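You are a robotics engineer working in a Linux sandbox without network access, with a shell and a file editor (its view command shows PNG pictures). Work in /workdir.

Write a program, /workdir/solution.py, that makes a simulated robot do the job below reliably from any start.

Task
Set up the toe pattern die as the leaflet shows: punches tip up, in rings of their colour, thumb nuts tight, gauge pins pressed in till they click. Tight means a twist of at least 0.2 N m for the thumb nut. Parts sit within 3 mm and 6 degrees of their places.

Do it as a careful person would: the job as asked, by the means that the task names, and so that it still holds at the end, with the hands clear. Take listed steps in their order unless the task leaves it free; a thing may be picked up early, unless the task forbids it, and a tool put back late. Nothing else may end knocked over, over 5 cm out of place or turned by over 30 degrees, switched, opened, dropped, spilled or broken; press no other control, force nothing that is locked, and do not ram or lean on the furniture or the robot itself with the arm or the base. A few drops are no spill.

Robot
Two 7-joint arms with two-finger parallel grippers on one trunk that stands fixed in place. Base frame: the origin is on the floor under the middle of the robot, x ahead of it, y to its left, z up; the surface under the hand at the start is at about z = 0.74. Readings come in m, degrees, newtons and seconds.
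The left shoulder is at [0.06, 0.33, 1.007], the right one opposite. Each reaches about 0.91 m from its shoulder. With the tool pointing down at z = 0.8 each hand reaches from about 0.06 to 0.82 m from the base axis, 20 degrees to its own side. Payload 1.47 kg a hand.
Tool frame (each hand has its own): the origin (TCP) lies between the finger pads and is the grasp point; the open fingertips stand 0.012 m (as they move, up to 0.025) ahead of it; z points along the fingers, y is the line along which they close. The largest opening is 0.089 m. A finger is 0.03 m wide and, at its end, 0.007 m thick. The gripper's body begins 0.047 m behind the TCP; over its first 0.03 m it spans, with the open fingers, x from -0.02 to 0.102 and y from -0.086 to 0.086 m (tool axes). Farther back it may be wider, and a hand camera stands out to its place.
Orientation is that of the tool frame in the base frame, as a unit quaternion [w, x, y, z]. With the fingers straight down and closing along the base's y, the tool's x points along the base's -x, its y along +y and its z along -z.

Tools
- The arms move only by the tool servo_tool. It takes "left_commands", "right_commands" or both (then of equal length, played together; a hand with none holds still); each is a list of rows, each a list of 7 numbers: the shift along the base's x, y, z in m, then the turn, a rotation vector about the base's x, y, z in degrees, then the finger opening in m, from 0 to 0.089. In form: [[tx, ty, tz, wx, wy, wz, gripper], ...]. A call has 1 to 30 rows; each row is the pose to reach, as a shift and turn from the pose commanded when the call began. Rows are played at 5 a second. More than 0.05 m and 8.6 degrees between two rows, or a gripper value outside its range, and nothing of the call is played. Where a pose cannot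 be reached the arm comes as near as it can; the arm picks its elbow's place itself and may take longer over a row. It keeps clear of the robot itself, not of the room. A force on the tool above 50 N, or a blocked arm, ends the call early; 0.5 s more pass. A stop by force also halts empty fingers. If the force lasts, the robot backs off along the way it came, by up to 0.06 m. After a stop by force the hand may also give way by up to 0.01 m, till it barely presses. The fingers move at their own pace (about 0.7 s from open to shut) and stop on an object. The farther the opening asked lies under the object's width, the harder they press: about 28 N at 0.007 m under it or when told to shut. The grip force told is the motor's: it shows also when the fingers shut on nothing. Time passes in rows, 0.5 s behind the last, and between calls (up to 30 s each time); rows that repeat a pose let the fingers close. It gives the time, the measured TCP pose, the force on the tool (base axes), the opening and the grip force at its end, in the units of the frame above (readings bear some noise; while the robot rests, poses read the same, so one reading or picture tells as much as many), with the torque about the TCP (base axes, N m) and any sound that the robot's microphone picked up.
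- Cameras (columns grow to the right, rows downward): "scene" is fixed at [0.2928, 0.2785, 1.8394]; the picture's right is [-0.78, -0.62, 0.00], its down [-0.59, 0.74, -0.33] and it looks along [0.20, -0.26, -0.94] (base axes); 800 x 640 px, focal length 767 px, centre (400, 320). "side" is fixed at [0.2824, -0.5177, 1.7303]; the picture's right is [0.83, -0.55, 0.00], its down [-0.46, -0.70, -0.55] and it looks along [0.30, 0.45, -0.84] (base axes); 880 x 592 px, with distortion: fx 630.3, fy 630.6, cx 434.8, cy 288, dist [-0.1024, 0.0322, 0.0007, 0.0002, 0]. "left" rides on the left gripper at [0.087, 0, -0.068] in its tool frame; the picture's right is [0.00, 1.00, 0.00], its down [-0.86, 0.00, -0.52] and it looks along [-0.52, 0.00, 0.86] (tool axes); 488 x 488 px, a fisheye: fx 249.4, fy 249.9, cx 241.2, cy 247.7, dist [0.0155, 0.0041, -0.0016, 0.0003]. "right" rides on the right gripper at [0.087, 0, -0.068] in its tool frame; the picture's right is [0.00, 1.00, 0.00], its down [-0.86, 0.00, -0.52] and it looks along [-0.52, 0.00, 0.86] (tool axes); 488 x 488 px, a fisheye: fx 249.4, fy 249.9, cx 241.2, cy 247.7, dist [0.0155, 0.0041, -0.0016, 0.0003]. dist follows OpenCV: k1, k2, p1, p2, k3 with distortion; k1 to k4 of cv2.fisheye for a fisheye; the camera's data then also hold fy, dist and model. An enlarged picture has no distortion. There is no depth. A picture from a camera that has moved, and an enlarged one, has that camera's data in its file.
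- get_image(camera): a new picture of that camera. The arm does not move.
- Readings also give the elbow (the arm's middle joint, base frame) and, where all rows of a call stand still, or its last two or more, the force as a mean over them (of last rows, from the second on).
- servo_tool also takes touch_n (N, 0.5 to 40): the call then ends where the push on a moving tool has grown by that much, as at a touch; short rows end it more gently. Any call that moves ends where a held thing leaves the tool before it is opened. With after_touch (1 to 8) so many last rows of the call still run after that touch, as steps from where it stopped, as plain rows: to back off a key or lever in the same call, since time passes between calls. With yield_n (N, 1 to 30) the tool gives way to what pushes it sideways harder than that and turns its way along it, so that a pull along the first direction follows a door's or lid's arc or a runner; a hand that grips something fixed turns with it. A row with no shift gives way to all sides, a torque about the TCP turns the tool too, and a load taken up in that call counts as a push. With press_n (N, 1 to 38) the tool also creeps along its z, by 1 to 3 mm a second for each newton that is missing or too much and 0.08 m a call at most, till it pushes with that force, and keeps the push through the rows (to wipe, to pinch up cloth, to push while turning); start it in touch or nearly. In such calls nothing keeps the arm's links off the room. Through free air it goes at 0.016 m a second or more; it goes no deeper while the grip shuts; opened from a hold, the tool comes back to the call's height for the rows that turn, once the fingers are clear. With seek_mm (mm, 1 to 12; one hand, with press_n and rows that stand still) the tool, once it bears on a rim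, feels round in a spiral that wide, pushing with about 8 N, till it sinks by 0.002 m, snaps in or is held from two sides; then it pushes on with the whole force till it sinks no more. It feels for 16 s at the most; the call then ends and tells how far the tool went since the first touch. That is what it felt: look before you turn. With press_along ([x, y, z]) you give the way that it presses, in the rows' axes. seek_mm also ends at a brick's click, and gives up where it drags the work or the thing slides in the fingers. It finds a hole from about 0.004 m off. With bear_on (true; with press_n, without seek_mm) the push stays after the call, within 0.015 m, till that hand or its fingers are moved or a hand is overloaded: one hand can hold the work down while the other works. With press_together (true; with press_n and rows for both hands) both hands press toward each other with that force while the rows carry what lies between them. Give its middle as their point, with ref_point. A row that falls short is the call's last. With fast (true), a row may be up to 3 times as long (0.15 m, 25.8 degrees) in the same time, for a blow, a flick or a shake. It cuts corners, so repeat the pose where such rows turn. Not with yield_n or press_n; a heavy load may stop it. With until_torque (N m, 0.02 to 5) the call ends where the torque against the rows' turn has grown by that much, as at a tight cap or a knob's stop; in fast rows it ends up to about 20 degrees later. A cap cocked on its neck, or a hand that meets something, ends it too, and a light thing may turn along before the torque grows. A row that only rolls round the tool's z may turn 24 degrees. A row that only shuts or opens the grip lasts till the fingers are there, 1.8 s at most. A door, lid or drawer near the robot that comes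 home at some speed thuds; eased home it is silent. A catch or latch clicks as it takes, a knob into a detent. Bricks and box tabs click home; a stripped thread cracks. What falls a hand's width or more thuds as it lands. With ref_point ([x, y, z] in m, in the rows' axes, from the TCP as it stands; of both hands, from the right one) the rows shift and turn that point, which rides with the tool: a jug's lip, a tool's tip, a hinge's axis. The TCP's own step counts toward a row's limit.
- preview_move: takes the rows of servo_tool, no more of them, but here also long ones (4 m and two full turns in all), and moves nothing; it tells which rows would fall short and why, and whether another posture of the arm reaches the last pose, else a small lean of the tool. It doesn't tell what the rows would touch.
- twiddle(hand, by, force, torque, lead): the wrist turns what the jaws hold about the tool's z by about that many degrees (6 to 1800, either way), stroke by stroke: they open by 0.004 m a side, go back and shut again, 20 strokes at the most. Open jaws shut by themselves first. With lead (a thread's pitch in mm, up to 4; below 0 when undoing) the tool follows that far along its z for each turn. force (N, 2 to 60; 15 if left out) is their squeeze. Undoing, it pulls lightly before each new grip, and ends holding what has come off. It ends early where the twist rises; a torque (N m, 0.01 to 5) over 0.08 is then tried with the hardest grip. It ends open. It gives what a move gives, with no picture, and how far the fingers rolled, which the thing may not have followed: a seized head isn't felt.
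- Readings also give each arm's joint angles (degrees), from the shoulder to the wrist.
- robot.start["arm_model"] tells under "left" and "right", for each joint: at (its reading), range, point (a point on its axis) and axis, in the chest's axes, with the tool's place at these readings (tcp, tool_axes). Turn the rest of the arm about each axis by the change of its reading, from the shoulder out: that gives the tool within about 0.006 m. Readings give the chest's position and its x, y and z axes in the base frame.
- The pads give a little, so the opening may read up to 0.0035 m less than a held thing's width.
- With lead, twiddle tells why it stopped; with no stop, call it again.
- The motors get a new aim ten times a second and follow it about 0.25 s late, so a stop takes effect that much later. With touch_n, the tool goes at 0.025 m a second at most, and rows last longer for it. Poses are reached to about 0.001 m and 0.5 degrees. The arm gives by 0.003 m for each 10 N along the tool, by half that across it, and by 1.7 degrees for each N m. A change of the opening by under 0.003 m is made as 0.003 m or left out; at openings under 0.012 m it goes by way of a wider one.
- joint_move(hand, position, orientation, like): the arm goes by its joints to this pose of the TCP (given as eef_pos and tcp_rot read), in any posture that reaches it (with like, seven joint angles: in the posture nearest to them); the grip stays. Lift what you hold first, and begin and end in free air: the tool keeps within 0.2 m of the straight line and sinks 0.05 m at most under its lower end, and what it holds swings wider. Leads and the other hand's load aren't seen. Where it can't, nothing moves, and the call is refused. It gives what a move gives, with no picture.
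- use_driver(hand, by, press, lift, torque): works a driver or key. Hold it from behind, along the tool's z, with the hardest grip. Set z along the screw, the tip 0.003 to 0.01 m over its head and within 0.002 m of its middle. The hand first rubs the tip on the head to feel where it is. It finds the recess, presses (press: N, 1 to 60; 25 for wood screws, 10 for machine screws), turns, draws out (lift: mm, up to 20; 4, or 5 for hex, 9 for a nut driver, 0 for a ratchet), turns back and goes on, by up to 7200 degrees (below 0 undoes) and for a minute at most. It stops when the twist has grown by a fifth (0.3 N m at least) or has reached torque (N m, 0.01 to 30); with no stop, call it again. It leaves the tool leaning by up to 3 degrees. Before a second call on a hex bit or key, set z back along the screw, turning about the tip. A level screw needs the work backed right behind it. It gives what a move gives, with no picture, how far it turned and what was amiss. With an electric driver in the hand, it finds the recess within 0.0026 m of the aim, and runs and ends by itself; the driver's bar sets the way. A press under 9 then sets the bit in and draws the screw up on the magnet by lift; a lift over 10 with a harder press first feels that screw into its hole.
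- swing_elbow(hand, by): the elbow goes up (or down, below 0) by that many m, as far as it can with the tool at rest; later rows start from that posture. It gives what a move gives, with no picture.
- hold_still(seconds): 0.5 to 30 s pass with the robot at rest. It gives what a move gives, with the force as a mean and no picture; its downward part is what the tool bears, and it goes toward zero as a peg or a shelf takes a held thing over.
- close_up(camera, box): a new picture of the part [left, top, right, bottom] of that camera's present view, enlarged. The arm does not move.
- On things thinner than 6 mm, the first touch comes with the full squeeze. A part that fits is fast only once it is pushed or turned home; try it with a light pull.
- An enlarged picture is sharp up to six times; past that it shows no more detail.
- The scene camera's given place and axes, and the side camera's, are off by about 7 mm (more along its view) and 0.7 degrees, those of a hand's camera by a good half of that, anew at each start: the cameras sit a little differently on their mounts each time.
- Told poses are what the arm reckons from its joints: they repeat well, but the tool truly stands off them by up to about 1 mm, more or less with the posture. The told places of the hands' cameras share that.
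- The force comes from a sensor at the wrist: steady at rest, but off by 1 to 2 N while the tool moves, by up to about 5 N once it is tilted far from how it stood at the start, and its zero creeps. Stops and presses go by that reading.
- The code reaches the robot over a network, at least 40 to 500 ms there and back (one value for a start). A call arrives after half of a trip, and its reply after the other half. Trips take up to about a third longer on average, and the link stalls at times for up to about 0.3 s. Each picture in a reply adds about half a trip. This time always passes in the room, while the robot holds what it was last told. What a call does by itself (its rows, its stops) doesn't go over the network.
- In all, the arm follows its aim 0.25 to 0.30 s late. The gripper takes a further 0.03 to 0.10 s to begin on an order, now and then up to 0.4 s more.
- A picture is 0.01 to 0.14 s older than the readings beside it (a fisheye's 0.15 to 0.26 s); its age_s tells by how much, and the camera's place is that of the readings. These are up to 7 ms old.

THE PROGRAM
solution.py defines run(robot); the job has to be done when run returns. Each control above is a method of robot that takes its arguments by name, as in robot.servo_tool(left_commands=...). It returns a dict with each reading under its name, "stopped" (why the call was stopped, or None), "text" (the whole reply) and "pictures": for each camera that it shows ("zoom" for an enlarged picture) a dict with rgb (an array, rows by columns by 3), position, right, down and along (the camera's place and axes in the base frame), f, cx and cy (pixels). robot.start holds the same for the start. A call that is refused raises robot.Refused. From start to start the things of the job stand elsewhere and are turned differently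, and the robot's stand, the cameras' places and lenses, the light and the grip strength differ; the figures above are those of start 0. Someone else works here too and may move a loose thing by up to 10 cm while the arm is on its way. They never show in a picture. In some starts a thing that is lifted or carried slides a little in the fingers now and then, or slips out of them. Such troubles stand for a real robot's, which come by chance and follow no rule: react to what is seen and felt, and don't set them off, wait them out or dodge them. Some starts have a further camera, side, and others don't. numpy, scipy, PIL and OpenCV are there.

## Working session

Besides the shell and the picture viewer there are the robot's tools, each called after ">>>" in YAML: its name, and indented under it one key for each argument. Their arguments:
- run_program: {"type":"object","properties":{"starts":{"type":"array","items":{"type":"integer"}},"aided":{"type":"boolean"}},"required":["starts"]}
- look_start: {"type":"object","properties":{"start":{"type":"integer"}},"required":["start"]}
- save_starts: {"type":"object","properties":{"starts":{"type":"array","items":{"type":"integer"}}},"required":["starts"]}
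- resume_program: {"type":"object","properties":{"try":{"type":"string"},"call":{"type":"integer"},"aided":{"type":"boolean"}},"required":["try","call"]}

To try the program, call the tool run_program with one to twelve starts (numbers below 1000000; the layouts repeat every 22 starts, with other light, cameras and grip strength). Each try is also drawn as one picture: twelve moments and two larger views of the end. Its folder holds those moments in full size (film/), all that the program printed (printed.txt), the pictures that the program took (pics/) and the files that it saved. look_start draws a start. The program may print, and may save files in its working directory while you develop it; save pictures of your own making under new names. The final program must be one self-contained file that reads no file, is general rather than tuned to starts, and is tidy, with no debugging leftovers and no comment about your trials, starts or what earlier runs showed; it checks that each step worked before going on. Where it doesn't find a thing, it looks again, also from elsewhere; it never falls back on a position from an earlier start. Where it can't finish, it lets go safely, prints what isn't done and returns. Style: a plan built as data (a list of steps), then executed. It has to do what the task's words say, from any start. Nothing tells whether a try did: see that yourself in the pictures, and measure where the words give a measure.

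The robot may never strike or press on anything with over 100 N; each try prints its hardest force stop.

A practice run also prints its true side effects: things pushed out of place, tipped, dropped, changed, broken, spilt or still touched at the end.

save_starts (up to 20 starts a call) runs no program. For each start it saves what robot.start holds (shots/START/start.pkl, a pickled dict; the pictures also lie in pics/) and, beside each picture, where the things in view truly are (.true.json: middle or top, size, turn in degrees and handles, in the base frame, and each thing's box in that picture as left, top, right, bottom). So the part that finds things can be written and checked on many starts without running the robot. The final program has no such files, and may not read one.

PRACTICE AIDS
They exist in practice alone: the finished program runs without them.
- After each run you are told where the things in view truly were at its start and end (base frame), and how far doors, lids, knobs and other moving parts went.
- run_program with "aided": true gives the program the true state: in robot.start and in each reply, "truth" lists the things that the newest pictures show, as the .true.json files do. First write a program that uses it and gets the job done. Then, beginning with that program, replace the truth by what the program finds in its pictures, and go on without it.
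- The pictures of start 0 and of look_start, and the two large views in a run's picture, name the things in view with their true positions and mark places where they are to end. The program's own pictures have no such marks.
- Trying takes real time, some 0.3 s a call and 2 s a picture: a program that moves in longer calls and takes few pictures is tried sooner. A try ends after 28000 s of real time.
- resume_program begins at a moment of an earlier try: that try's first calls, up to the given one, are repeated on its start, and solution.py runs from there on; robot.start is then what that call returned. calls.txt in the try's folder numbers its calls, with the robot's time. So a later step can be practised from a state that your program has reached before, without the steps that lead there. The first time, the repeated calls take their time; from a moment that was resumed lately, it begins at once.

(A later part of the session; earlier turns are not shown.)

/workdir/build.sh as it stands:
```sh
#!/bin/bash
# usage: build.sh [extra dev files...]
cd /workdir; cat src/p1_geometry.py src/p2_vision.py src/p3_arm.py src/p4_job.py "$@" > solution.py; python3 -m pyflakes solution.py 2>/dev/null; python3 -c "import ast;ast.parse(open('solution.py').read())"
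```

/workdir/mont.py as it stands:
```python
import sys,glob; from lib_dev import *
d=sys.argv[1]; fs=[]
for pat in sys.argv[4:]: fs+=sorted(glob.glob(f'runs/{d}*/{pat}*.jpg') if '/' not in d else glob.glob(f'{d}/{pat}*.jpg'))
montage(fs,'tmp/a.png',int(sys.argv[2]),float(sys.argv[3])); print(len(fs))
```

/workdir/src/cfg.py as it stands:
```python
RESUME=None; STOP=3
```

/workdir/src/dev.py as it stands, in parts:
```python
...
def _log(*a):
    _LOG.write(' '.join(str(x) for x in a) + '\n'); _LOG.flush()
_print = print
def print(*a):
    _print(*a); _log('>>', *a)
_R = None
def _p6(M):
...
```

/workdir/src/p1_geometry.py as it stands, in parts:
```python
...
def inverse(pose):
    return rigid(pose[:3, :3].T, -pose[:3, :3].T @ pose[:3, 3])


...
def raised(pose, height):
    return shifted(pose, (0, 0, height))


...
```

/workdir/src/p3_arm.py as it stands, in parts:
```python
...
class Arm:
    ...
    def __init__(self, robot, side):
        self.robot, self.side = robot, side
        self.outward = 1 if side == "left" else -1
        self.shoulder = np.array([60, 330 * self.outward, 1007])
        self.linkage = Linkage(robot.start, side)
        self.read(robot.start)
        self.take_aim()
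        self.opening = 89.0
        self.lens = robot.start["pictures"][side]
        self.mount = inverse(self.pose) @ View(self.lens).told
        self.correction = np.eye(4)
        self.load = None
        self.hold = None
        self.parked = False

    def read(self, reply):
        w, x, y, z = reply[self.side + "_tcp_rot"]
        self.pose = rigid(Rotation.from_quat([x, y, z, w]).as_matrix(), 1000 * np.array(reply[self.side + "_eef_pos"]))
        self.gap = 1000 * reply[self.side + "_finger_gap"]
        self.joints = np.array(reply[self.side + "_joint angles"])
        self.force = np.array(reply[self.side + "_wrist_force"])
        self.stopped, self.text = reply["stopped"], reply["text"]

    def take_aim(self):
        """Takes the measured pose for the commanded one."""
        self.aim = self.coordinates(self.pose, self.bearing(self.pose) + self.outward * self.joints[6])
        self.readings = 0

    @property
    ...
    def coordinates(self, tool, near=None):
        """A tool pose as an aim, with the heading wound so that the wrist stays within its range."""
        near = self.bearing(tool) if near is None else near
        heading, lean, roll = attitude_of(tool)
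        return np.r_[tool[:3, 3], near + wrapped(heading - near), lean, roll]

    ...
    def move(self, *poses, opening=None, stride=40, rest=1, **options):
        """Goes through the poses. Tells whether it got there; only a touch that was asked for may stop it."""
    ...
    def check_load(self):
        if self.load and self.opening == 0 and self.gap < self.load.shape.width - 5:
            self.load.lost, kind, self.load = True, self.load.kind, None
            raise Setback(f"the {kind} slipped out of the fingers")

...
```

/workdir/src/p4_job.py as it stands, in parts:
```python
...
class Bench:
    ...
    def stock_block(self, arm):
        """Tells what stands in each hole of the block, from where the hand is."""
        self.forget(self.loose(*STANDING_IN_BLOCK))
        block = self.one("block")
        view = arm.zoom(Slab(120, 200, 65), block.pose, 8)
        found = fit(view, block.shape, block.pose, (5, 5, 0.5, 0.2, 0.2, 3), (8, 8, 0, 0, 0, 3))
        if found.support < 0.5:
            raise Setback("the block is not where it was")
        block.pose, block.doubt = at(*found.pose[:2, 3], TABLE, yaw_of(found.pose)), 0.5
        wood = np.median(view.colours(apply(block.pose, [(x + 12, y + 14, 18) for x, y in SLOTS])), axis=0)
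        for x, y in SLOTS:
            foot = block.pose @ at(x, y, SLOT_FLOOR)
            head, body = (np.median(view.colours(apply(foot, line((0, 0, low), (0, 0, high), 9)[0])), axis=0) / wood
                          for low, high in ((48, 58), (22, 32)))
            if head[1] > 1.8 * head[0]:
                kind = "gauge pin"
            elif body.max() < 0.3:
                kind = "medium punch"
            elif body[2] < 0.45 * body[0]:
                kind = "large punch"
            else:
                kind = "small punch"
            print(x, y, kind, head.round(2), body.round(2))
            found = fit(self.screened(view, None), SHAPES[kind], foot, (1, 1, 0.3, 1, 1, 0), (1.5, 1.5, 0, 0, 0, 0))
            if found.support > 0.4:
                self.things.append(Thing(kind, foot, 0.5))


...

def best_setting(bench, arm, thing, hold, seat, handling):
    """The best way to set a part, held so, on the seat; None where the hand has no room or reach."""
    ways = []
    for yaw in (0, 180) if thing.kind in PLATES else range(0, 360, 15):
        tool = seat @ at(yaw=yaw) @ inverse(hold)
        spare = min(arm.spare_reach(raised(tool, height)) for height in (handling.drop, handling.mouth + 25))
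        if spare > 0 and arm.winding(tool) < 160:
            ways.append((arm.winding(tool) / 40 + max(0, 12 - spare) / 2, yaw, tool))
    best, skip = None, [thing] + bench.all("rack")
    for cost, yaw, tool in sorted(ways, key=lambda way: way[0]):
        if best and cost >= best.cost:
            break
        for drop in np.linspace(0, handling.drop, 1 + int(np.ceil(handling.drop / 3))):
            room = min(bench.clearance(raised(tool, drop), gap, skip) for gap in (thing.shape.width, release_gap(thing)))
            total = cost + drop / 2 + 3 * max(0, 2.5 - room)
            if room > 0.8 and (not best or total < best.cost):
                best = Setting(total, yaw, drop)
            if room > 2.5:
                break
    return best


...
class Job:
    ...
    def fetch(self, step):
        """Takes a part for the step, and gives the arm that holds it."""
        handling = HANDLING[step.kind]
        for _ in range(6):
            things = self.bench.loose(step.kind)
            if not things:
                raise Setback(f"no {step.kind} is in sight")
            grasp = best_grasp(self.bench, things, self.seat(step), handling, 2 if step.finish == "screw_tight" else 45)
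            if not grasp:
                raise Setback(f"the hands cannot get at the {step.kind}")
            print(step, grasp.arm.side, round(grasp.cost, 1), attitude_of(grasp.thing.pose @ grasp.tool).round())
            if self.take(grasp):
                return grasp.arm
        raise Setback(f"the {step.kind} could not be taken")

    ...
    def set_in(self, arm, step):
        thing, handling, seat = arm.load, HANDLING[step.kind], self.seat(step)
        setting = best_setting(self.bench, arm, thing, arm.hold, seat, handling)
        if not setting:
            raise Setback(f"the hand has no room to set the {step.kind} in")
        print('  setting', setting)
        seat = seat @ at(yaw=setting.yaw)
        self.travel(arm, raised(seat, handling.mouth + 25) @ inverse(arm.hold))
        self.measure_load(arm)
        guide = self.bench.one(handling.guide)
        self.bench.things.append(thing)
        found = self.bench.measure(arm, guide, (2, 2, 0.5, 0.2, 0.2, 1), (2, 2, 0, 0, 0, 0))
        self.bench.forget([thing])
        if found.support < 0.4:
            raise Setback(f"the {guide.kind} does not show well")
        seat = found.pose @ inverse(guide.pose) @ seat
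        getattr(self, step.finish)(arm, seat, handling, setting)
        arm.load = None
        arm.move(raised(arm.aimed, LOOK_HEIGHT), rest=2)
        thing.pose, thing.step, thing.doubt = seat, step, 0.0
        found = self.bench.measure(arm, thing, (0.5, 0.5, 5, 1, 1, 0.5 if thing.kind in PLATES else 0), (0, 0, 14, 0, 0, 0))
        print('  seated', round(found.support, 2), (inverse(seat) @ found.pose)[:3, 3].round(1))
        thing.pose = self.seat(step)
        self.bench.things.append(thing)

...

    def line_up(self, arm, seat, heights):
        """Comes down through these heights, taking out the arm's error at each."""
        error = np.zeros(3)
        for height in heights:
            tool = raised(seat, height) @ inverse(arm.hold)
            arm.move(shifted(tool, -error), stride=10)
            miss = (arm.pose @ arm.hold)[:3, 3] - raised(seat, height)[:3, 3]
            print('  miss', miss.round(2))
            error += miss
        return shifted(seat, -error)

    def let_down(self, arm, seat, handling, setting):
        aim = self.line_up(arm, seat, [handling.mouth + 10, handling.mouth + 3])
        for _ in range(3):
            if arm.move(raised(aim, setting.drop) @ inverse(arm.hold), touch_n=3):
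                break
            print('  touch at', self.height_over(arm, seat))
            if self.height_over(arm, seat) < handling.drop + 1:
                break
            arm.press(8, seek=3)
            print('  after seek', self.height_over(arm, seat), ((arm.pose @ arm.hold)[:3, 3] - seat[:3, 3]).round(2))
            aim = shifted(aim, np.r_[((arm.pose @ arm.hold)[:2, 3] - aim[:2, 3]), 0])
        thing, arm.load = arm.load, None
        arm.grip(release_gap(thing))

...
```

```bash
cd /workdir; sed -n '/==== state 0/,$p' runs/011_start0/log.txt | grep -v "aim err" | cut -c1-330 | sed 's/ j\[[^]]*\]//' | head -90; python3 mont.py 011 4 0.8 'f00[4-9]' 'f003[5-9]'
```

```text
==== state 0 at call 33, real 60 s, cpu 9 s
>> Step(kind='backing plate', place=(0, 0), finish='let_down') left 10.3 [-63.  -0.   0.]
  #34 t80 servo r 9  p[459.9, -330.0, 1040.0] g88.8 F[0.4, -0.4, -0.2] ey-0.26 
  #35 t85 servo l 16  p[619.0, 324.6, 823.3] g72.0 F[-0.3, 0.0, 0.0] ey0.33 
  #36 close_up {'camera': 'left', 'box': [133, 45, 344, 380]}
    f0036_040_backing_plate sup 0.95/160 at [618.8, 323.96, 759.2] yaw 27.29 d [-1.04, -0.53, -0.8, 0.21, -0.05, -0.16]
  #37 t86 servo l 1  p[618.5, 323.9, 799.2] g72.0 F[-0.4, 0.2, 0.0] ey0.32 
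  #38 t88 servo l 2 {'touch_n': 5} p[618.6, 323.8, 777.6] g72.0 F[-0.2, 0.0, 0.3] ey0.33 
  #39 t90 servo l 3  p[619.0, 323.9, 777.8] g56.1 F[0.5, 0.3, 0.3] ey0.33 
  #40 t92 servo l 3  p[618.6, 324.0, 799.2] g56.1 F[-0.1, 0.2, -3.0] ey0.33 
>>   setting Setting(cost=np.float64(4.981877556715339), yaw=0, drop=np.float64(6.0))
  #41 t93 servo l 3  p[618.3, 324.2, 869.2] g56.1 F[-0.4, 0.1, -3.7] ey0.33 
  #42 t97 servo l 16  p[618.2, -10.6, 859.8] g56.1 F[0.0, 0.4, -3.3] ey0.22 
  #43 close_up {'camera': 'left', 'box': [123, 48, 358, 413]}
    f0043_041_backing_plate sup 0.74/146 at [616.97, -11.07, 842.06] yaw -0.04 d [-1.2, -0.48, 0.86, -0.49, -0.03, 0.16]
  #44 close_up {'camera': 'left', 'box': [108, 37, 352, 350]}
    f0044_042_die sup 0.94/98 at [625.02, -10.53, 739.04] yaw 0.14 d [-0.41, -0.1, -0.96, -0.28, 0.18, 0.33]
  #45 t100 servo l 3  p[618.8, -9.7, 843.3] g56.1 F[-0.1, 0.4, -3.2] ey0.22 
>>   miss [-0.09  0.41 -0.5 ]
  #46 t101 servo l 2  p[619.4, -10.2, 837.1] g56.1 F[-0.3, 0.3, -3.3] ey0.22 
>>   miss [ 0.51 -0.09  0.3 ]
  #47 t102 servo l 3 {'touch_n': 3} p[618.8, -10.2, 819.8] g56.1 F[-0.1, 0.1, -3.2] ey0.22 ["stopped in row 1 (left hand): the force on the tool changed by as much as was asked; the commanded pose now lies on the row's line, as far along as the tool got"]
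>>   touch at 43.001440909488366
  #48 t108 servo l 10 {'press_n': 8, 'press_along': [0, 0, -1], 'seek_mm': 3} p[618.1, -9.6, 782.3] g56.1 F[0.2, 0.2, -1.4] ey0.22 ['the left tool went since the first touch: [-0.0012, 0.0008, -0.0334]', 'stopped in row 10 (left hand): it sank and bears again, or is held from two sides; the command
>>   after seek 5.503013587098046 [-0.68  0.2   5.5 ]
  #49 t109 servo l 2 {'touch_n': 3} p[618.4, -9.6, 783.0] g56.1 F[-0.7, -0.5, -2.6] ey0.22 
  #50 t110 servo l 3  p[618.4, -9.5, 782.9] g63.6 F[0.0, 0.2, 0.0] ey0.22 
  #51 t112 servo l 4  p[618.8, -9.9, 828.1] g63.6 F[0.1, 0.0, 0.2] ey0.22 
  #52 close_up {'camera': 'left', 'box': [170, 72, 315, 359]}
    f0052_043_backing_plate sup 0.90/127 at [617.15, -9.96, 759.25] yaw 0.16 d [-0.43, 0.49, 0.19, 0.44, -0.05, 0.02]
>>   seated 0.9 [-0.4  0.5  0.2]
==== state 1 at call 52, real 94 s, cpu 11 s
>> Step(kind='punch holder', place=(0, 0), finish='let_down') left 6.3 [-63.  -0.   0.]
  #53 t114 servo l 1  p[617.6, -9.5, 866.6] g63.6 F[-0.1, 0.2, 0.2] ey0.23 
  #54 t119 servo l 13  p[699.2, 365.4, 829.9] g71.6 F[0.1, 0.3, 0.1] ey0.35 
  #55 close_up {'camera': 'left', 'box': [127, 42, 352, 388]}
    f0055_044_punch_holder sup 0.90/512 at [698.42, 364.86, 760.01] yaw 27.33 d [-0.8, -0.68, 0.01, 0.0, -0.05, 0.0]
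  #56 t120 servo l 1  p[699.5, 364.5, 807.9] g71.6 F[-0.4, 0.2, 0.3] ey0.35 
  #57 t122 servo l 2 {'touch_n': 5} p[698.5, 364.4, 784.9] g71.6 F[-0.2, 0.1, 0.4] ey0.35 
  #58 t124 servo l 3  p[698.8, 364.8, 785.4] g56.1 F[-1.0, -0.1, 0.9] ey0.35 
  #59 t125 servo l 3  p[698.5, 364.8, 806.7] g56.1 F[-0.4, 0.3, -5.1] ey0.35 
>>   setting Setting(cost=np.float64(1.4761645636875058), yaw=0, drop=np.float64(0.0))
  #60 t127 servo l 3  p[698.5, 364.8, 872.7] g56.1 F[0.0, 0.6, -4.7] ey0.35 
  #61 t131 servo l 17  p[618.4, -10.7, 866.9] g56.1 F[-0.1, 0.2, -4.8] ey0.23 
  #62 close_up {'camera': 'left', 'box': [109, 41, 368, 421]}
    f0062_045_punch_holder sup 0.89/494 at [617.13, -10.79, 842.04] yaw -0.07 d [-1.2, -0.25, 0.53, -0.01, -0.19, -0.01]
  #63 close_up {'camera': 'left', 'box': [112, 39, 347, 344]}
    f0063_046_die sup 1.00/67 at [624.8, -10.07, 739.89] yaw 0.29 d [-0.63, 0.36, -0.11, 0.02, 0.0, 0.48]
  #64 t133 servo l 3  p[619.2, -9.8, 851.0] g56.1 F[-0.2, 0.2, -4.6] ey0.23 
>>   miss [ 0.63  0.23 -0.74]
  #65 t134 servo l 2  p[617.9, -10.7, 845.1] g56.1 F[-0.2, 0.3, -4.7] ey0.22 
>>   miss [-0.71 -0.71  0.36]
  #66 t138 servo l 3 {'touch_n': 3} p[618.4, -10.1, 789.6] g56.1 F[-0.3, -0.3, -3.6] ey0.22 
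  #67 t139 servo l 3  p[618.8, -10.1, 789.2] g64.0 F[0.1, 0.2, 0.2] ey0.22 
  #68 t141 servo l 4  p[619.0, -10.1, 834.2] g64.0 F[0.0, 0.1, 0.3] ey0.22 
  #69 close_up {'camera': 'left', 'box': [162, 68, 322, 372]}
    f0069_047_punch_holder sup 0.98/479 at [617.56, -9.93, 763.96] yaw 0.19 d [0.26, 0.19, 0.07, -0.01, -0.24, -0.09]
>>   seated 0.98 [0.3 0.2 0.1]
==== state 2 at call 69, real 124 s, cpu 11 s
>> Step(kind='large punch', place=(0, 0), finish='let_down') right 2.6 [ 0. -0.  0.]
  #70 t142 servo l 1  p[618.6, -9.7, 867.4] g64.0 F[-0.4, 0.2, -0.8] ey0.23 
  #71 t148 servo l 20  p[490.3, 249.6, 1039.6] g88.8 F[0.0, -0.2, -0.2] ey0.32 
  #72 t151 servo r 9  p[570.8, -305.7, 837.7] g19.5 F[0.3, -0.3, -0.2] ey-0.37 
  #73 close_up {'camera': 'right', 'box': [216, 211, 264, 290]}
    f0073_048_large_punch sup 0.96/92 at [570.6, -306.62, 744.96] yaw 0.08 d [0.01, 0.22, -0.04, -0.02, 0.12, 0.0]
  #74 t152 servo r 1  p[571.2, -306.2, 815.2] g19.5 F[0.2, -0.3, -0.3] ey-0.37 
  #75 t154 servo r 2 {'touch_n': 5} p[570.3, -306.4, 793.0] g19.5 F[0.2, -0.3, -0.1] ey-0.38 
  #76 t156 servo r 3  p[571.0, -306.3, 793.2] g8.0 F[-0.1, -2.4, 0.0] ey-0.37 
  #77 t157 servo r 3  p[570.7, -306.1, 814.8] g8.0 F[0.1, -0.2, -0.2] ey-0.37 
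>>   setting Setting(cost=np.float64(0.0021286973969239396), yaw=30, drop=np.float64(0.0))
  #78 t162 servo r 18  p[618.9, -10.0, 855.2] g8.0 F[0.4, -0.3, -0.5] ey-0.28 
  #79 close_up {'camera': 'right', 'box': [206, 241, 271, 351]}
    f0079_049_large_punch sup 0.88/90 at [618.26, -10.68, 807.08] yaw 29.54 d [-0.84, -0.09, 0.13, -0.83, 1.0, 0.0]
  #80 close_up {'camera': 'right', 'box': [79, 124, 381, 333]}
    f0080_050_punch_holder sup 0.93/442 at [618.41, -9.89, 764.33] yaw -0.36 d [0.47, 0.52, 0.33, -0.01, -0.06, -0.17]
  #81 t164 servo r 3  p[619.5, -10.2, 840.9] g8.0 F[0.7, -0.3, -0.3] ey-0.28 
>>   miss [0.58 0.04 0.45]
  #82 t165 servo r 2  p[618.1, -9.6, 832.7] g8.0 F[0.3, -0.3, -0.2] ey-0.28 
>>   miss [-0.84  0.73 -0.75]
  #83 t167 servo r 2 {'touch_n': 3} p[619.0, -10.9, 812.6] g8.0 F[0.1, -0.3, -0.3] ey-0.28 
  #84 t169 servo r 3  p[619.0, -11.0, 812.6] g12.8 F[0.4, -0.4, -0.3] ey-0.28 
  #85 t170 servo r 4  p[619.0, -10.4, 857.5] g12.8 F[0.4, -0.2, -0.3] ey-0.28 
  #86 close_up {'camera': 'right', 'box': [218, 219, 258, 284]}
    f0086_051_large_punch sup 0.97/86 at [618.65, -10.13, 763.13] yaw 29.64 d [0.09, -0.34, -1.2, -0.04, -0.05, -0.0]
>>   seated 0.97 [ 0.1 -0.3 -1.2]
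==== state 3 at call 86, real 156 s, cpu 12 s
12
```

View /workdir/tmp/a.png

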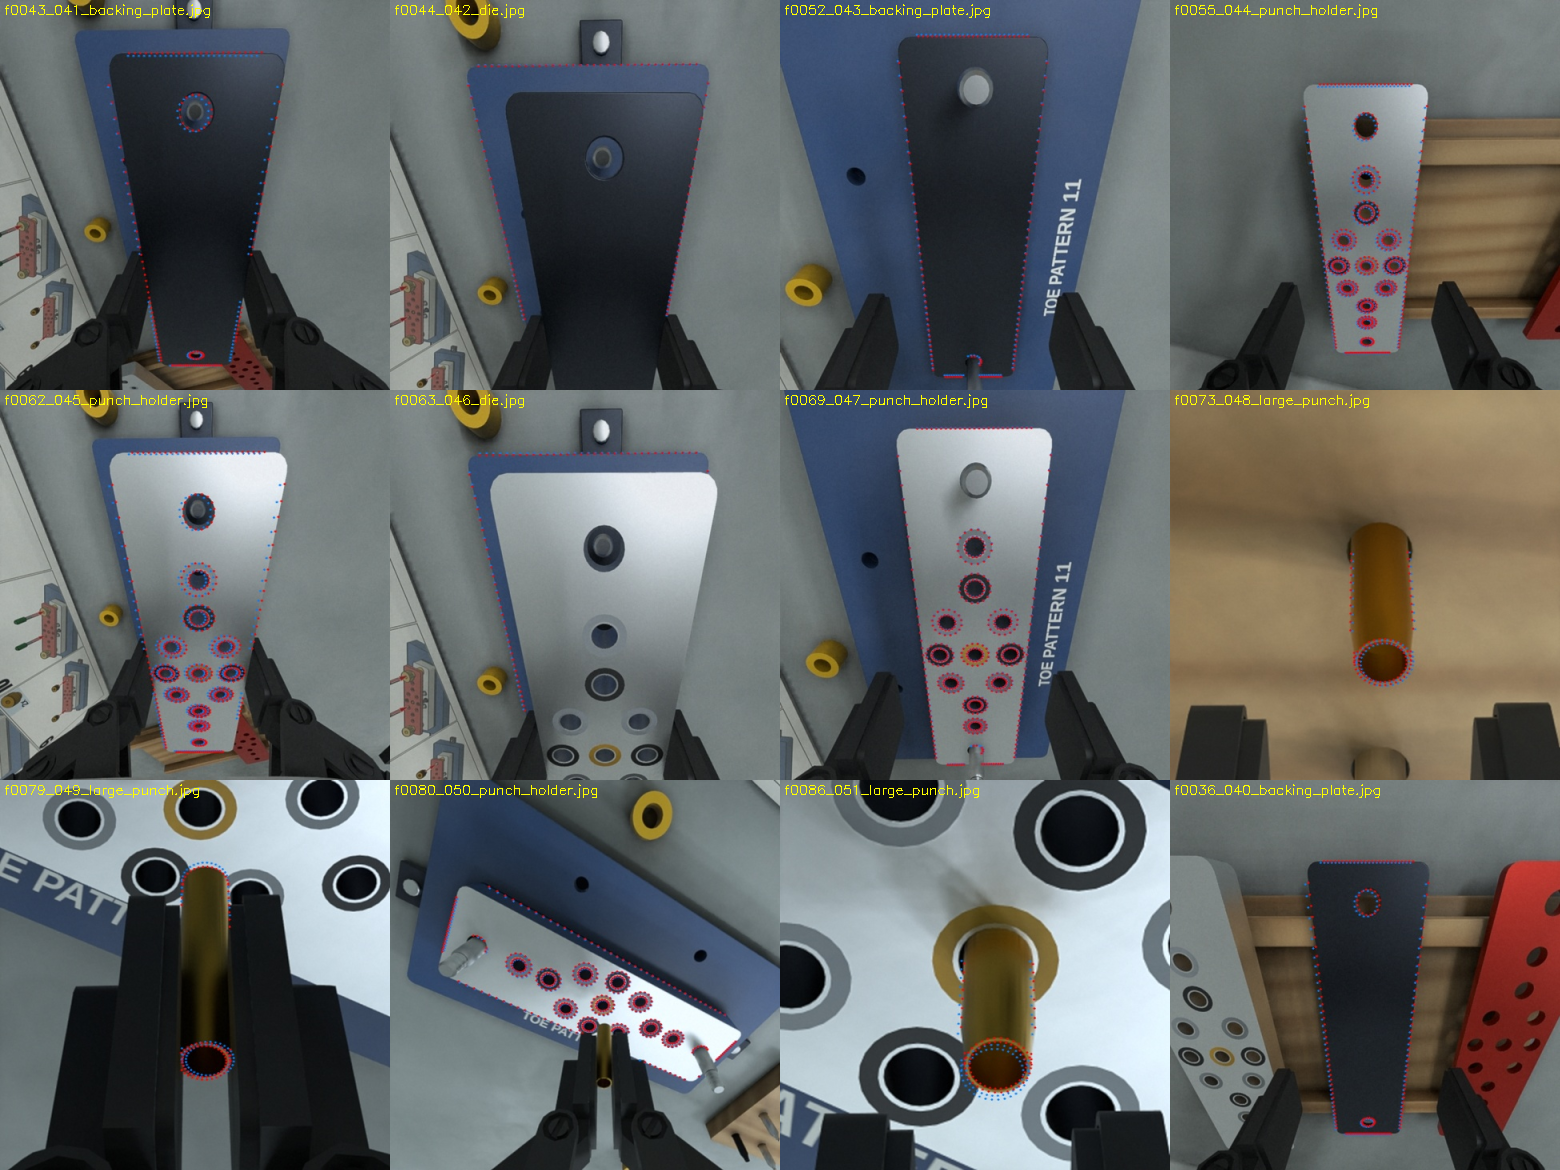

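```bash
cd /workdir; grep "#48 " runs/011_start0/log.txt | cut -c200-; python3 - <<'E'
s=open('src/p3_arm.py').read()
s=s.replace('''                self.take_aim()
            self.check_load()
''','''                self.take_aim()
            elif rest and not aims:
                self.aim = self.aim + 0.15 * (self.coordinates(self.pose, self.aim[3]) - self.aim)
            self.check_load()
''').replace('''        self.readings = 0
''','')
open('src/p3_arm.py','w').write(s)
s=open('src/p4_job.py').read()
a=s.index('    def line_up('); b=s.index('    def let_down(')
s=s[:a]+'''    def line_up(self, arm, seat, handling):
        arm.move(raised(seat, handling.mouth + 4) @ inverse(arm.hold), stride=10)
        print('  miss', ((arm.pose @ arm.hold)[:3, 3] - raised(seat, handling.mouth + 4)[:3, 3]).round(2))
        return seat

'''+s[b:]
s=s.replace('[handling.mouth + 10, handling.mouth + 3]','handling').replace("            print(x, y, kind, head.round(2), body.round(2))\n","")
s=s.replace("print(step, grasp.arm.side,","print(step.kind, step.place, grasp.arm.side,").replace("print('  setting', setting)","print('  setting', np.round(setting, 1))")
open('src/p4_job.py','w').write(s)
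s=open('src/dev.py').read()
s=s.replace("    _print(*a); _log('>>', *a)","    _log('>>', *a)\n    if not str(a[0]).startswith('  '): _print(*a)")
open('src/dev.py','w').write(s)
E
echo "RESUME=('011_start0',3); STOP=30" > src/cfg.py; ./build.sh src/dev.py src/devrun.py src/cfg.py
```

```text
touch: [-0.0012, 0.0008, -0.0334]', 'stopped in row 10 (left hand): it sank and bears again, or is held from two sides; the commanded pose is now the measured one']
```

>>> resume_program:
  try: "runs/011_start0"
  call: 86

```text
start 0: the program ran to its end; ended at 1056 s after 247 calls; force stops 0; side effects: none; picture: runs/012_start0/film.png
truly, at the start (base frame, m): backing plate middle [0.619, 0.324, 0.762], turned -63.0 degrees; punch holder middle [0.699, 0.365, 0.769], turned -63.0 degrees; stripper plate middle [0.539, 0.283, 0.763], turned -63.0 degrees; large punch middle [0.57, -0.307, 0.765], turned -90.0 degrees; medium punch middle [0.53, -0.227, 0.765], turned -90.0 degrees; medium punch middle [0.57, -0.347, 0.765], turned -90.0 degrees; medium punch middle [0.61, -0.267, 0.765], turned -90.0 degrees; medium punch middle [0.53, -0.387, 0.765], turned -90.0 degrees; small punch middle [0.53, -0.267, 0.765], turned -90.0 degrees; small punch middle [0.53, -0.307, 0.765], turned -90.0 degrees; small punch middle [0.53, -0.347, 0.765], turned -90.0 degrees; small punch middle [0.57, -0.227, 0.765], turned -90.0 degrees; small punch middle [0.57, -0.267, 0.765], turned -90.0 degrees; small punch middle [0.57, -0.387, 0.765], turned -90.0 degrees; urethane spring middle [0.72, 0.017, 0.748], turned 61.0 degrees; urethane spring middle [0.685, -0.157, 0.748], turned 120.0 degrees
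truly, at the end (base frame, m): backing plate middle [0.617, -0.009, 0.762], turned -90.0 degrees; punch holder middle [0.616, -0.009, 0.773], turned -90.0 degrees; stripper plate middle [0.618, -0.01, 0.801], turned -90.0 degrees; large punch middle [0.617, -0.01, 0.784], turned -56.0 degrees; medium punch middle [0.636, -0.01, 0.784], turned -71.0 degrees; medium punch middle [0.617, 0.028, 0.784], turned -95.0 degrees; medium punch middle [0.616, -0.048, 0.784], turned -58.0 degrees; medium punch middle [0.597, -0.01, 0.784], turned -60.0 degrees; small punch middle [0.631, 0.01, 0.784], turned -71.0 degrees; small punch middle [0.616, -0.067, 0.784], turned 1.0 degrees; small punch middle [0.617, 0.047, 0.784], turned 179.0 degrees; small punch middle [0.631, -0.03, 0.784], turned -31.0 degrees; small punch middle [0.602, -0.029, 0.784], turned -53.0 degrees; small punch middle [0.603, 0.01, 0.784], turned -12.0 degrees; urethane spring middle [0.617, -0.093, 0.79], turned 32.0 degrees; urethane spring middle [0.617, 0.072, 0.79], turned 89.0 degrees
medium punch (19, 0) right 3.5 [15. -0.  0.]
medium punch (-19, 0) right 3.6 [ 0. -0.  0.]
medium punch (0, 38) right 2.7 [ 0. -0.  0.]
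medium punch (0, -38) right 3.0 [ 0. -0.  0.]
small punch (0, 57) right 6.3 [ 0. -0.  0.]
small punch (0, -57) right 6.6 [ 0. -0.  0.]
small punch (14, 20) right 6.5 [15. -0.  0.]
small punch (14, -20) right 7.6 [15. -0.  0.]
small punch (-14, 20) right 7.6 [ 0. -0.  0.]
small punch (-14, -20) right 6.7 [ 0. -0.  0.]
spring (0, 82) right 5.7 [90. -0.  0.]
spring (0, -82) left 15.1 [-30.  15.  -0.]
stripper plate (0, 0) left 5.3 [-63.  -0.   0.]
thumb nut (0, 82) right 2.2 [30. -0.  0.]
thumb nut (0, -82) right 3.4 [-15.  -0.   0.]
gauge pin (55, 45) right 4.9 [15.  4.  0.]
gauge pin (55, -45) right 3.1 [ 0. -0.  0.]
Traceback (most recent call last):
  File "solution.py", line 1250, in run
    job.do(PLAN[k])
    ~~~~~~^^^^^^^^^
  File "solution.py", line 1154, in do
    self.set_in(self.fetch(step), step)
                ~~~~~~~~~~^^^^^^
  File "solution.py", line 1066, in fetch
    if self.take(grasp):
       ~~~~~~~~~^^^^^^^
  File "solution.py", line 1036, in take
    raise Setback(f"the {thing.kind} is not where it was")
<run_path>.Setback: the gauge pin is not where it was
```

```bash
cd /workdir; grep -E "^>>|====|twidd|seek_mm" runs/012_start0/log.txt | cut -c1-420 | sed 's/ j\[[^]]*\]//' | grep -v setting | head -130
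```

```text
==== state 3 at call 86, real 143 s, cpu 1 s
>> medium punch (19, 0) right 3.5 [15. -0.  0.]
>>   miss [0.04 0.53 0.14]
>>   touch at 15.54112931935314
  #98 t201 servo r 10 {'press_n': 8, 'press_along': [0, 0, -1], 'seek_mm': 3} p[640.0, -10.4, 810.6] g8.0 F[1.5, 1.0, -0.3] ey-0.27 ['the right tool went since the first touch: [-0.0028, -0.0031, -0.0014]', 'stopped in row 10 (right hand): it sank and bears again, or is held from two sides; the commanded pose is now the measured one']
>>   after seek -2.66555533531276 [-2.12 -2.19 -2.67]
>>   seated 0.34 [ 0.  -0.2  0.7]
==== state 4 at call 102, real 201 s, cpu 4 s
>> medium punch (-19, 0) right 3.6 [ 0. -0.  0.]
>>   miss [-0.06 -0.49 -0.26]
>>   touch at 16.43837340479682
  #114 t245 servo r 10 {'press_n': 8, 'press_along': [0, 0, -1], 'seek_mm': 3} p[595.1, -13.3, 808.6] g8.0 F[1.6, 3.0, 6.1] ey-0.28 ['the right tool went since the first touch: [0.0001, -0.0015, -0.0028]']
>>   after seek -3.083773418343746 [ 1.06 -0.67 -3.08]
>>   touch at -3.095912110888378
>>   seated 0.85 [ 0.  -0.2 -0.8]
==== state 5 at call 118, real 265 s, cpu 7 s
>> medium punch (0, 38) right 2.7 [ 0. -0.  0.]
>>   miss [-0.35 -0.36 -0.1 ]
>>   touch at 16.403123827871404
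  #130 t282 servo r 10 {'press_n': 8, 'press_along': [0, 0, -1], 'seek_mm': 3} p[617.2, 28.5, 808.2] g8.0 F[0.5, -0.7, 0.7] ey-0.25 ['the right tool went since the first touch: [-0.0021, 0.0014, -0.0209]', 'stopped in row 10 (right hand): it sank and bears again, or is held from two sides; the commanded pose is now the measured one']
>>   after seek -4.39568997447865 [-1.4   1.06 -4.4 ]
>>   seated 0.18 [ 0.1  0.  -6. ]
==== state 6 at call 134, real 328 s, cpu 8 s
>> medium punch (0, -38) right 3.0 [ 0. -0.  0.]
>>   miss [-0.19 -0.05 -0.24]
>>   seated 0.95 [ 0.1  0.1 -0.9]
==== state 7 at call 148, real 354 s, cpu 8 s
>> small punch (0, 57) right 6.3 [ 0. -0.  0.]
>>   miss [0.36 0.27 0.17]
>>   seated 0.95 [0.2 0.3 0.1]
==== state 8 at call 162, real 394 s, cpu 20 s
>> small punch (0, -57) right 6.6 [ 0. -0.  0.]
>>   miss [ 0.43 -0.69  0.06]
>>   seated 0.97 [ 0.2  0.  -0.3]
==== state 9 at call 176, real 429 s, cpu 32 s
>> small punch (14, 20) right 6.5 [15. -0.  0.]
>>   miss [-0.   -0.6   1.03]
>>   seated 0.93 [-0.   0.1 -0.7]
==== state 10 at call 190, real 469 s, cpu 45 s
>> small punch (14, -20) right 7.6 [15. -0.  0.]
>>   miss [ 0.15 -0.47 -0.31]
>>   seated 0.87 [ 0.1  0.1 -0.7]
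==== state 11 at call 204, real 508 s, cpu 62 s
>> small punch (-14, 20) right 7.6 [ 0. -0.  0.]
>>   miss [ 0.43  0.01 -0.  ]
>>   touch at 17.996806952295046
  #216 t492 servo r 10 {'press_n': 8, 'press_along': [0, 0, -1], 'seek_mm': 3} p[602.0, 12.0, 810.5] g8.0 F[-0.3, -0.9, 0.9] ey-0.27 ['the right tool went since the first touch: [-0.002, 0.0008, -0.0186]', 'stopped in row 10 (right hand): it sank and bears again, or is held from two sides; the commanded pose is now the measured one']
>>   after seek -0.8742079666156783 [-0.26  1.64 -0.88]
>>   seated 0.47 [0.1 0.3 1.1]
==== state 12 at call 220, real 563 s, cpu 80 s
>> small punch (-14, -20) right 6.7 [ 0. -0.  0.]
>>   miss [-0.1  -0.03  0.53]
>>   touch at 16.232314558876666
  #232 t543 servo r 10 {'press_n': 8, 'press_along': [0, 0, -1], 'seek_mm': 3} p[595.9, -33.5, 809.1] g8.0 F[0.5, -0.3, 0.0] ey-0.30 ['the right tool went since the first touch: [-0.0019, -0.0006, -0.0021]', 'stopped in row 10 (right hand): it sank and bears again, or is held from two sides; the commanded pose is now the measured one']
>>   after seek -2.174563727507504 [ 0.97  0.28 -2.17]
>>   seated 0.93 [ 0.1 -0.  -0.5]
==== state 13 at call 236, real 631 s, cpu 94 s
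>> spring (0, 82) right 5.7 [90. -0.  0.]
>>   miss [ 0.71 -0.52  0.54]
>>   seated 0.96 [-0.1 -0.3  0.2]
==== state 14 at call 250, real 655 s, cpu 95 s
>> spring (0, -82) left 15.1 [-30.  15.  -0.]
>>   miss [ 0.06 -0.15  0.03]
>>   touch at 11.230443202886427
>>   seated 0.97 [ 0.4 -0.6  0.6]
==== state 15 at call 266, real 694 s, cpu 101 s
>> stripper plate (0, 0) left 5.3 [-63.  -0.   0.]
>>   miss [-0.02  0.06  0.11]
>>   seated 0.69 [ 0.5  0.2 -0.3]
==== state 16 at call 282, real 728 s, cpu 102 s
>> thumb nut (0, 82) right 2.2 [30. -0.  0.]
>>   miss [ 0.08 -0.04 -0.51]
>>   touch at 7.9872462368006225
  #296 t715 twidd r 0 {'hand': 'right', 'by': 1800, 'torque': 0.3, 'lead': 1.25} p[617.2, 71.5, 842.6] g41.2 F[-0.3, -0.2, -1.0] ey-0.16 ['fingers rolled: 1050.0', 'strokes: 7']
>>   nut at 5.886635295039667
  #297 t775 twidd r 0 {'hand': 'right', 'by': 1800, 'torque': 0.3, 'lead': 1.25} p[617.1, 71.6, 841.4] g41.2 F[-0.4, -0.2, -0.8] ey-0.15 ['fingers rolled: 910.0', 'strokes: 6']
>>   nut at 4.690361512189739
  #298 t848 twidd r 0 {'hand': 'right', 'by': 1800, 'torque': 0.3, 'lead': 1.25} p[616.7, 71.2, 841.5] g41.2 F[-0.3, 0.0, -0.9] ey-0.18 ['fingers rolled: 346.0', 'strokes: 9', 'stopped: the twist at the wrist rose to the torque asked for']
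>>   nut at 4.790710211378176
>>   seated 0.85 [ 0.5  0.4 -0.2]
==== state 17 at call 300, real 980 s, cpu 102 s
>> thumb nut (0, -82) right 3.4 [-15.  -0.   0.]
>>   miss [ 0.11 -0.19  0.07]
>>   touch at 7.969861424022092
  #312 t931 twidd r 0 {'hand': 'right', 'by': 1800, 'torque': 0.3, 'lead': 1.25} p[617.5, -92.8, 842.9] g41.2 F[-0.5, 0.4, -1.0] ey-0.20 ['fingers rolled: 1090.0', 'strokes: 7']
>>   nut at 6.168079838070078
  #313 t992 twidd r 0 {'hand': 'right', 'by': 1800, 'torque': 0.3, 'lead': 1.25} p[616.7, -92.7, 841.7] g40.7 F[-0.6, 0.1, -1.1] ey-0.20 ['fingers rolled: 900.0', 'strokes: 6']
>>   nut at 4.975915397436587
  #314 t1025 twidd r 0 {'hand': 'right', 'by': 1800, 'torque': 0.3, 'lead': 1.25} p[617.0, -92.9, 842.1] g40.3 F[-0.5, -0.1, -1.1] ey-0.26 ['fingers rolled: 182.0', 'strokes: 4', 'stopped: the twist at the wrist rose to the torque asked for']
>>   nut at 5.393944146791043
>>   seated 0.82 [ 0.8 -0.3  0.2]
==== state 18 at call 316, real 1150 s, cpu 103 s
>> gauge pin (55, 45) right 4.9 [15.  4.  0.]
>>   miss [0.34 0.61 0.52]
>>   touch at 11.624479752907433
  #328 t1048 servo r 10 {'press_n': 25, 'press_along': [0, 0, -1], 'seek_mm': 3} p[676.1, 35.4, 816.6] g13.7 F[-0.7, -0.1, -2.1] ey-0.20 ['the right tool went since the first touch: [0.0036, 0.0019, -0.0095]', 'stopped in row 10 (right hand): it sank and bears again, or is held from two sides; the commanded pose is now the measured one']
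>>   pin at 2.5094477272142655
>>   seated 0.56 [0.6 0.  5.8]
==== state 19 at call 331, real 1171 s, cpu 103 s
>> gauge pin (55, -45) right 3.1 [ 0. -0.  0.]
>> Traceback (most recent call last):
```

View /workdir/runs/012_start0/film.png

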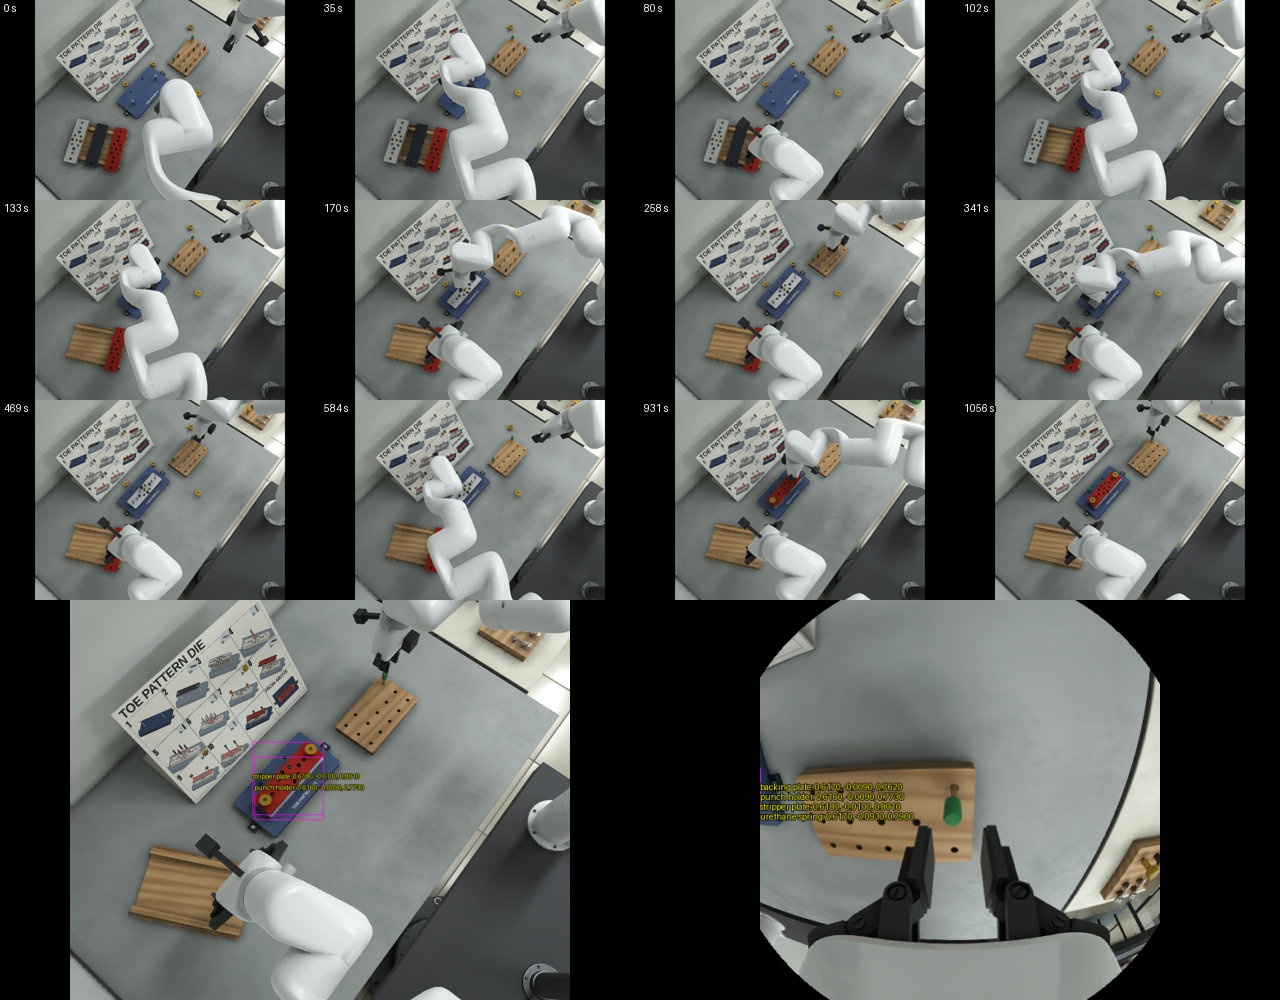

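```bash
cd /workdir; python3 mont.py 012 5 0.68 f0102 f0134 f0220 f0095 f0242 f0276 f0282 f0291 f0292 f0300 f0319 f0324 f0325 f0331 f0333; sed -n '/==== state 18/,$p' runs/012_start0/log.txt | grep -v "aim err" | cut -c1-220 | sed 's/ j\[[^]]*\]//' | head -30;  grep -E "f0.*punch sup" runs/012_start0/log.txt | cut -c5-130 | sed 's/ yaw [^ ]*//'
```

```text
12
==== state 18 at call 316, real 1150 s, cpu 103 s
>> gauge pin (55, 45) right 4.9 [15.  4.  0.]
  #317 t1030 servo r 8  p[609.4, -227.2, 859.9] g30.4 F[-0.6, 0.4, -0.9] ey-0.31 
  #318 close_up {'camera': 'right', 'box': [206, 201, 274, 302]}
    f0318_061_gauge_pin sup 0.86/78 at [609.5, -223.51, 744.99] yaw 0.08 d [-0.97, 3.27, -0.01, -0.16, 0.44, 0.0]
  #319 t1031 servo r 1  p[609.8, -223.5, 838.0] g30.4 F[-0.4, 0.1, -0.8] ey-0.30 
  #320 t1033 servo r 2 {'touch_n': 5} p[609.0, -223.5, 814.8] g30.4 F[-0.5, 0.1, -0.9] ey-0.30 
  #321 t1035 servo r 3  p[609.1, -223.5, 815.0] g14.1 F[-0.3, -0.1, -0.6] ey-0.30 
  #322 t1036 servo r 3  p[609.3, -223.4, 836.7] g14.1 F[-0.5, 0.0, -1.2] ey-0.30 
>>   setting [ 0. 15.  0.]
  #323 t1040 servo r 17  p[672.0, 33.7, 855.0] g14.1 F[-0.4, 0.1, -1.3] ey-0.21 
  #324 close_up {'camera': 'right', 'box': [197, 226, 279, 357]}
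    f0324_062_gauge_pin sup 0.90/82 at [673.17, 34.34, 785.98] yaw 29.68 d [0.33, -0.32, 0.99, -0.42, 0.29, 0.0]
  #325 close_up {'camera': 'right', 'box': [96, 147, 407, 385]}
    f0325_063_die sup 0.85/131 at [624.94, -10.15, 740.14] yaw -0.18 d [-0.49, 0.28, 0.14, -0.05, 0.03, 0.01]
  #326 t1043 servo r 4  p[671.7, 33.8, 833.6] g14.1 F[-0.7, -0.3, -1.4] ey-0.21 
>>   miss [0.34 0.61 0.52]
  #327 t1044 servo r 2 {'touch_n': 3} p[671.5, 33.2, 825.7] g14.1 F[0.5, 0.2, -3.0] ey-0.21 ["stopped in row 1 (right hand): the force on the tool changed by as much as was asked; the commande
>>   touch at 11.624479752907433
  #328 t1048 servo r 10 {'press_n': 25, 'press_along': [0, 0, -1], 'seek_mm': 3} p[676.1, 35.4, 816.6] g13.7 F[-0.7, -0.1, -2.1] ey-0.20 ['the right tool went since the first touch: [0.0036, 0
>>   pin at 2.5094477272142655
  #329 t1050 servo r 3  p[676.6, 35.6, 816.5] g21.6 F[-0.5, 0.1, -0.8] ey-0.20 
  #330 t1051 servo r 4  p[676.8, 35.4, 861.7] g21.6 F[-0.6, 0.1, -1.0] ey-0.20 
  #331 close_up {'camera': 'right', 'box': [212, 212, 265, 299]}
    f0331_064_gauge_pin sup 0.56/82 at [673.14, 34.87, 750.91] yaw 14.81 d [0.57, 0.02, 5.83, -0.16, 1.54, -0.0]
>>   seated 0.56 [0.6 0.  5.8]
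==== state 19 at call 331, real 1171 s, cpu 103 s
>> gauge pin (55, -45) right 3.1 [ 0. -0.  0.]
  #332 t1055 servo r 14  p[611.2, -387.1, 860.7] g29.6 F[-0.4, -0.1, -0.9] ey-0.34 
  #333 close_up {'camera': 'right', 'box': [208, 197, 268, 294]}
f0088_001_medium_punch sup 0.89/92 at [530.2, -226.33, 744.99] d [-0.27, 0.57, -0.01, -0.1, -0.17, 0.0]
f0094_002_medium_punch sup 0.88/98 at [636.05, -11.04, 805.98] d [-1.28, -0.07, -0.69, -0.43, 0.67, 0.0]
f0102_004_medium_punch sup 0.34/88 at [637.79, -10.0, 765.13] d [0.02, -0.22, 0.74, 0.05, -0.14, 0.0]
f0104_005_medium_punch sup 0.98/92 at [530.73, -385.62, 744.96] d [0.03, 1.27, -0.04, 0.01, 0.05, 0.0]
f0110_006_medium_punch sup 0.58/99 at [598.29, -10.47, 807.22] d [-0.4, 0.01, 0.46, -0.41, 0.53, 0.0]
f0118_008_medium_punch sup 0.85/86 at [599.17, -11.07, 763.61] d [0.0, -0.21, -0.81, 0.02, -0.15, 0.0]
f0120_009_medium_punch sup 0.97/92 at [570.21, -345.21, 745.02] d [-0.44, 1.63, 0.02, -0.04, -0.21, 0.0]
f0126_010_medium_punch sup 0.86/97 at [616.65, 26.48, 807.12] d [-1.58, 0.17, 0.1, -0.16, 0.88, 0.0]
f0134_012_medium_punch sup 0.18/82 at [617.87, 27.16, 758.78] d [0.11, 0.01, -6.01, 0.24, 0.35, -0.0]
f0136_013_medium_punch sup 0.95/92 at [610.15, -264.81, 745.01] d [-0.38, 1.97, 0.01, -0.07, -0.21, 0.0]
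f0142_014_medium_punch sup 0.60/96 at [617.45, -48.45, 807.52] d [-0.22, 0.09, 0.61, -0.21, 1.32, 0.0]
f0148_016_medium_punch sup 0.95/86 at [617.91, -47.46, 763.24] d [0.11, 0.08, -0.92, -0.01, -0.01, -0.0]
f0150_017_small_punch sup 1.00/92 at [530.33, -345.01, 745.09] d [-0.32, 1.89, 0.09, -0.12, -0.31, -0.0]
f0156_018_small_punch sup 0.48/98 at [619.05, 48.27, 808.1] d [-2.44, 0.54, 1.11, 0.43, 5.13, -0.0]
f0162_020_small_punch sup 0.95/88 at [617.81, 47.31, 764.57] d [0.16, 0.29, 0.13, 0.1, 0.31, -0.0]
f0164_021_small_punch sup 0.97/92 at [530.34, -304.99, 745.09] d [-0.25, 1.91, 0.09, -0.06, -0.28, -0.0]
f0170_022_small_punch sup 0.94/100 at [618.78, -68.28, 807.3] d [-0.78, -0.68, 0.21, -0.55, 1.47, 0.0]
f0176_024_small_punch sup 0.97/88 at [617.77, -66.47, 764.04] d [0.22, 0.01, -0.3, -0.12, 0.39, -0.0]
f0178_025_small_punch sup 0.97/92 at [530.15, -264.6, 745.02] d [-0.38, 2.3, 0.02, -0.07, -0.01, 0.0]
f0184_026_small_punch sup 0.48/95 at [631.33, 9.02, 806.92] d [-0.55, 0.35, -0.38, 0.17, 1.79, -0.0]
f0190_028_small_punch sup 0.93/88 at [631.79, 10.71, 763.99] d [-0.03, 0.07, -0.67, -0.09, -0.12, 0.0]
f0192_029_small_punch sup 0.99/92 at [570.1, -224.33, 745.03] d [-0.37, 2.51, 0.03, -0.05, -0.09, 0.0]
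f0198_030_small_punch sup 0.98/98 at [632.71, -31.36, 807.52] d [-0.71, -0.46, 0.29, -0.48, 1.43, 0.0]
f0204_032_small_punch sup 0.87/86 at [631.53, -29.34, 763.5] d [0.13, 0.08, -0.73, -0.11, 0.46, 0.0]
f0206_033_small_punch sup 0.99/92 at [570.27, -383.93, 745.09] d [-0.43, 2.91, 0.09, -0.09, -0.32, -0.0]
f0212_034_small_punch sup 0.81/108 at [605.21, 10.97, 807.91] d [1.42, -0.74, 0.71, -0.44, -1.36, -0.0]
f0220_036_small_punch sup 0.47/88 at [603.55, 10.39, 764.89] d [0.05, 0.35, 1.11, 0.12, 0.12, -0.0]
f0222_037_small_punch sup 1.00/92 at [570.13, -263.58, 745.05] d [-0.4, 3.26, 0.05, -0.09, -0.27, -0.0]
f0228_038_small_punch sup 0.51/101 at [603.77, -30.33, 807.7] d [-0.65, 0.17, 0.45, 0.02, 4.83, -0.0]
f0236_040_small_punch sup 0.93/88 at [603.4, -29.43, 763.9] d [0.05, -0.01, -0.5, -0.12, 0.05, -0.0]
```

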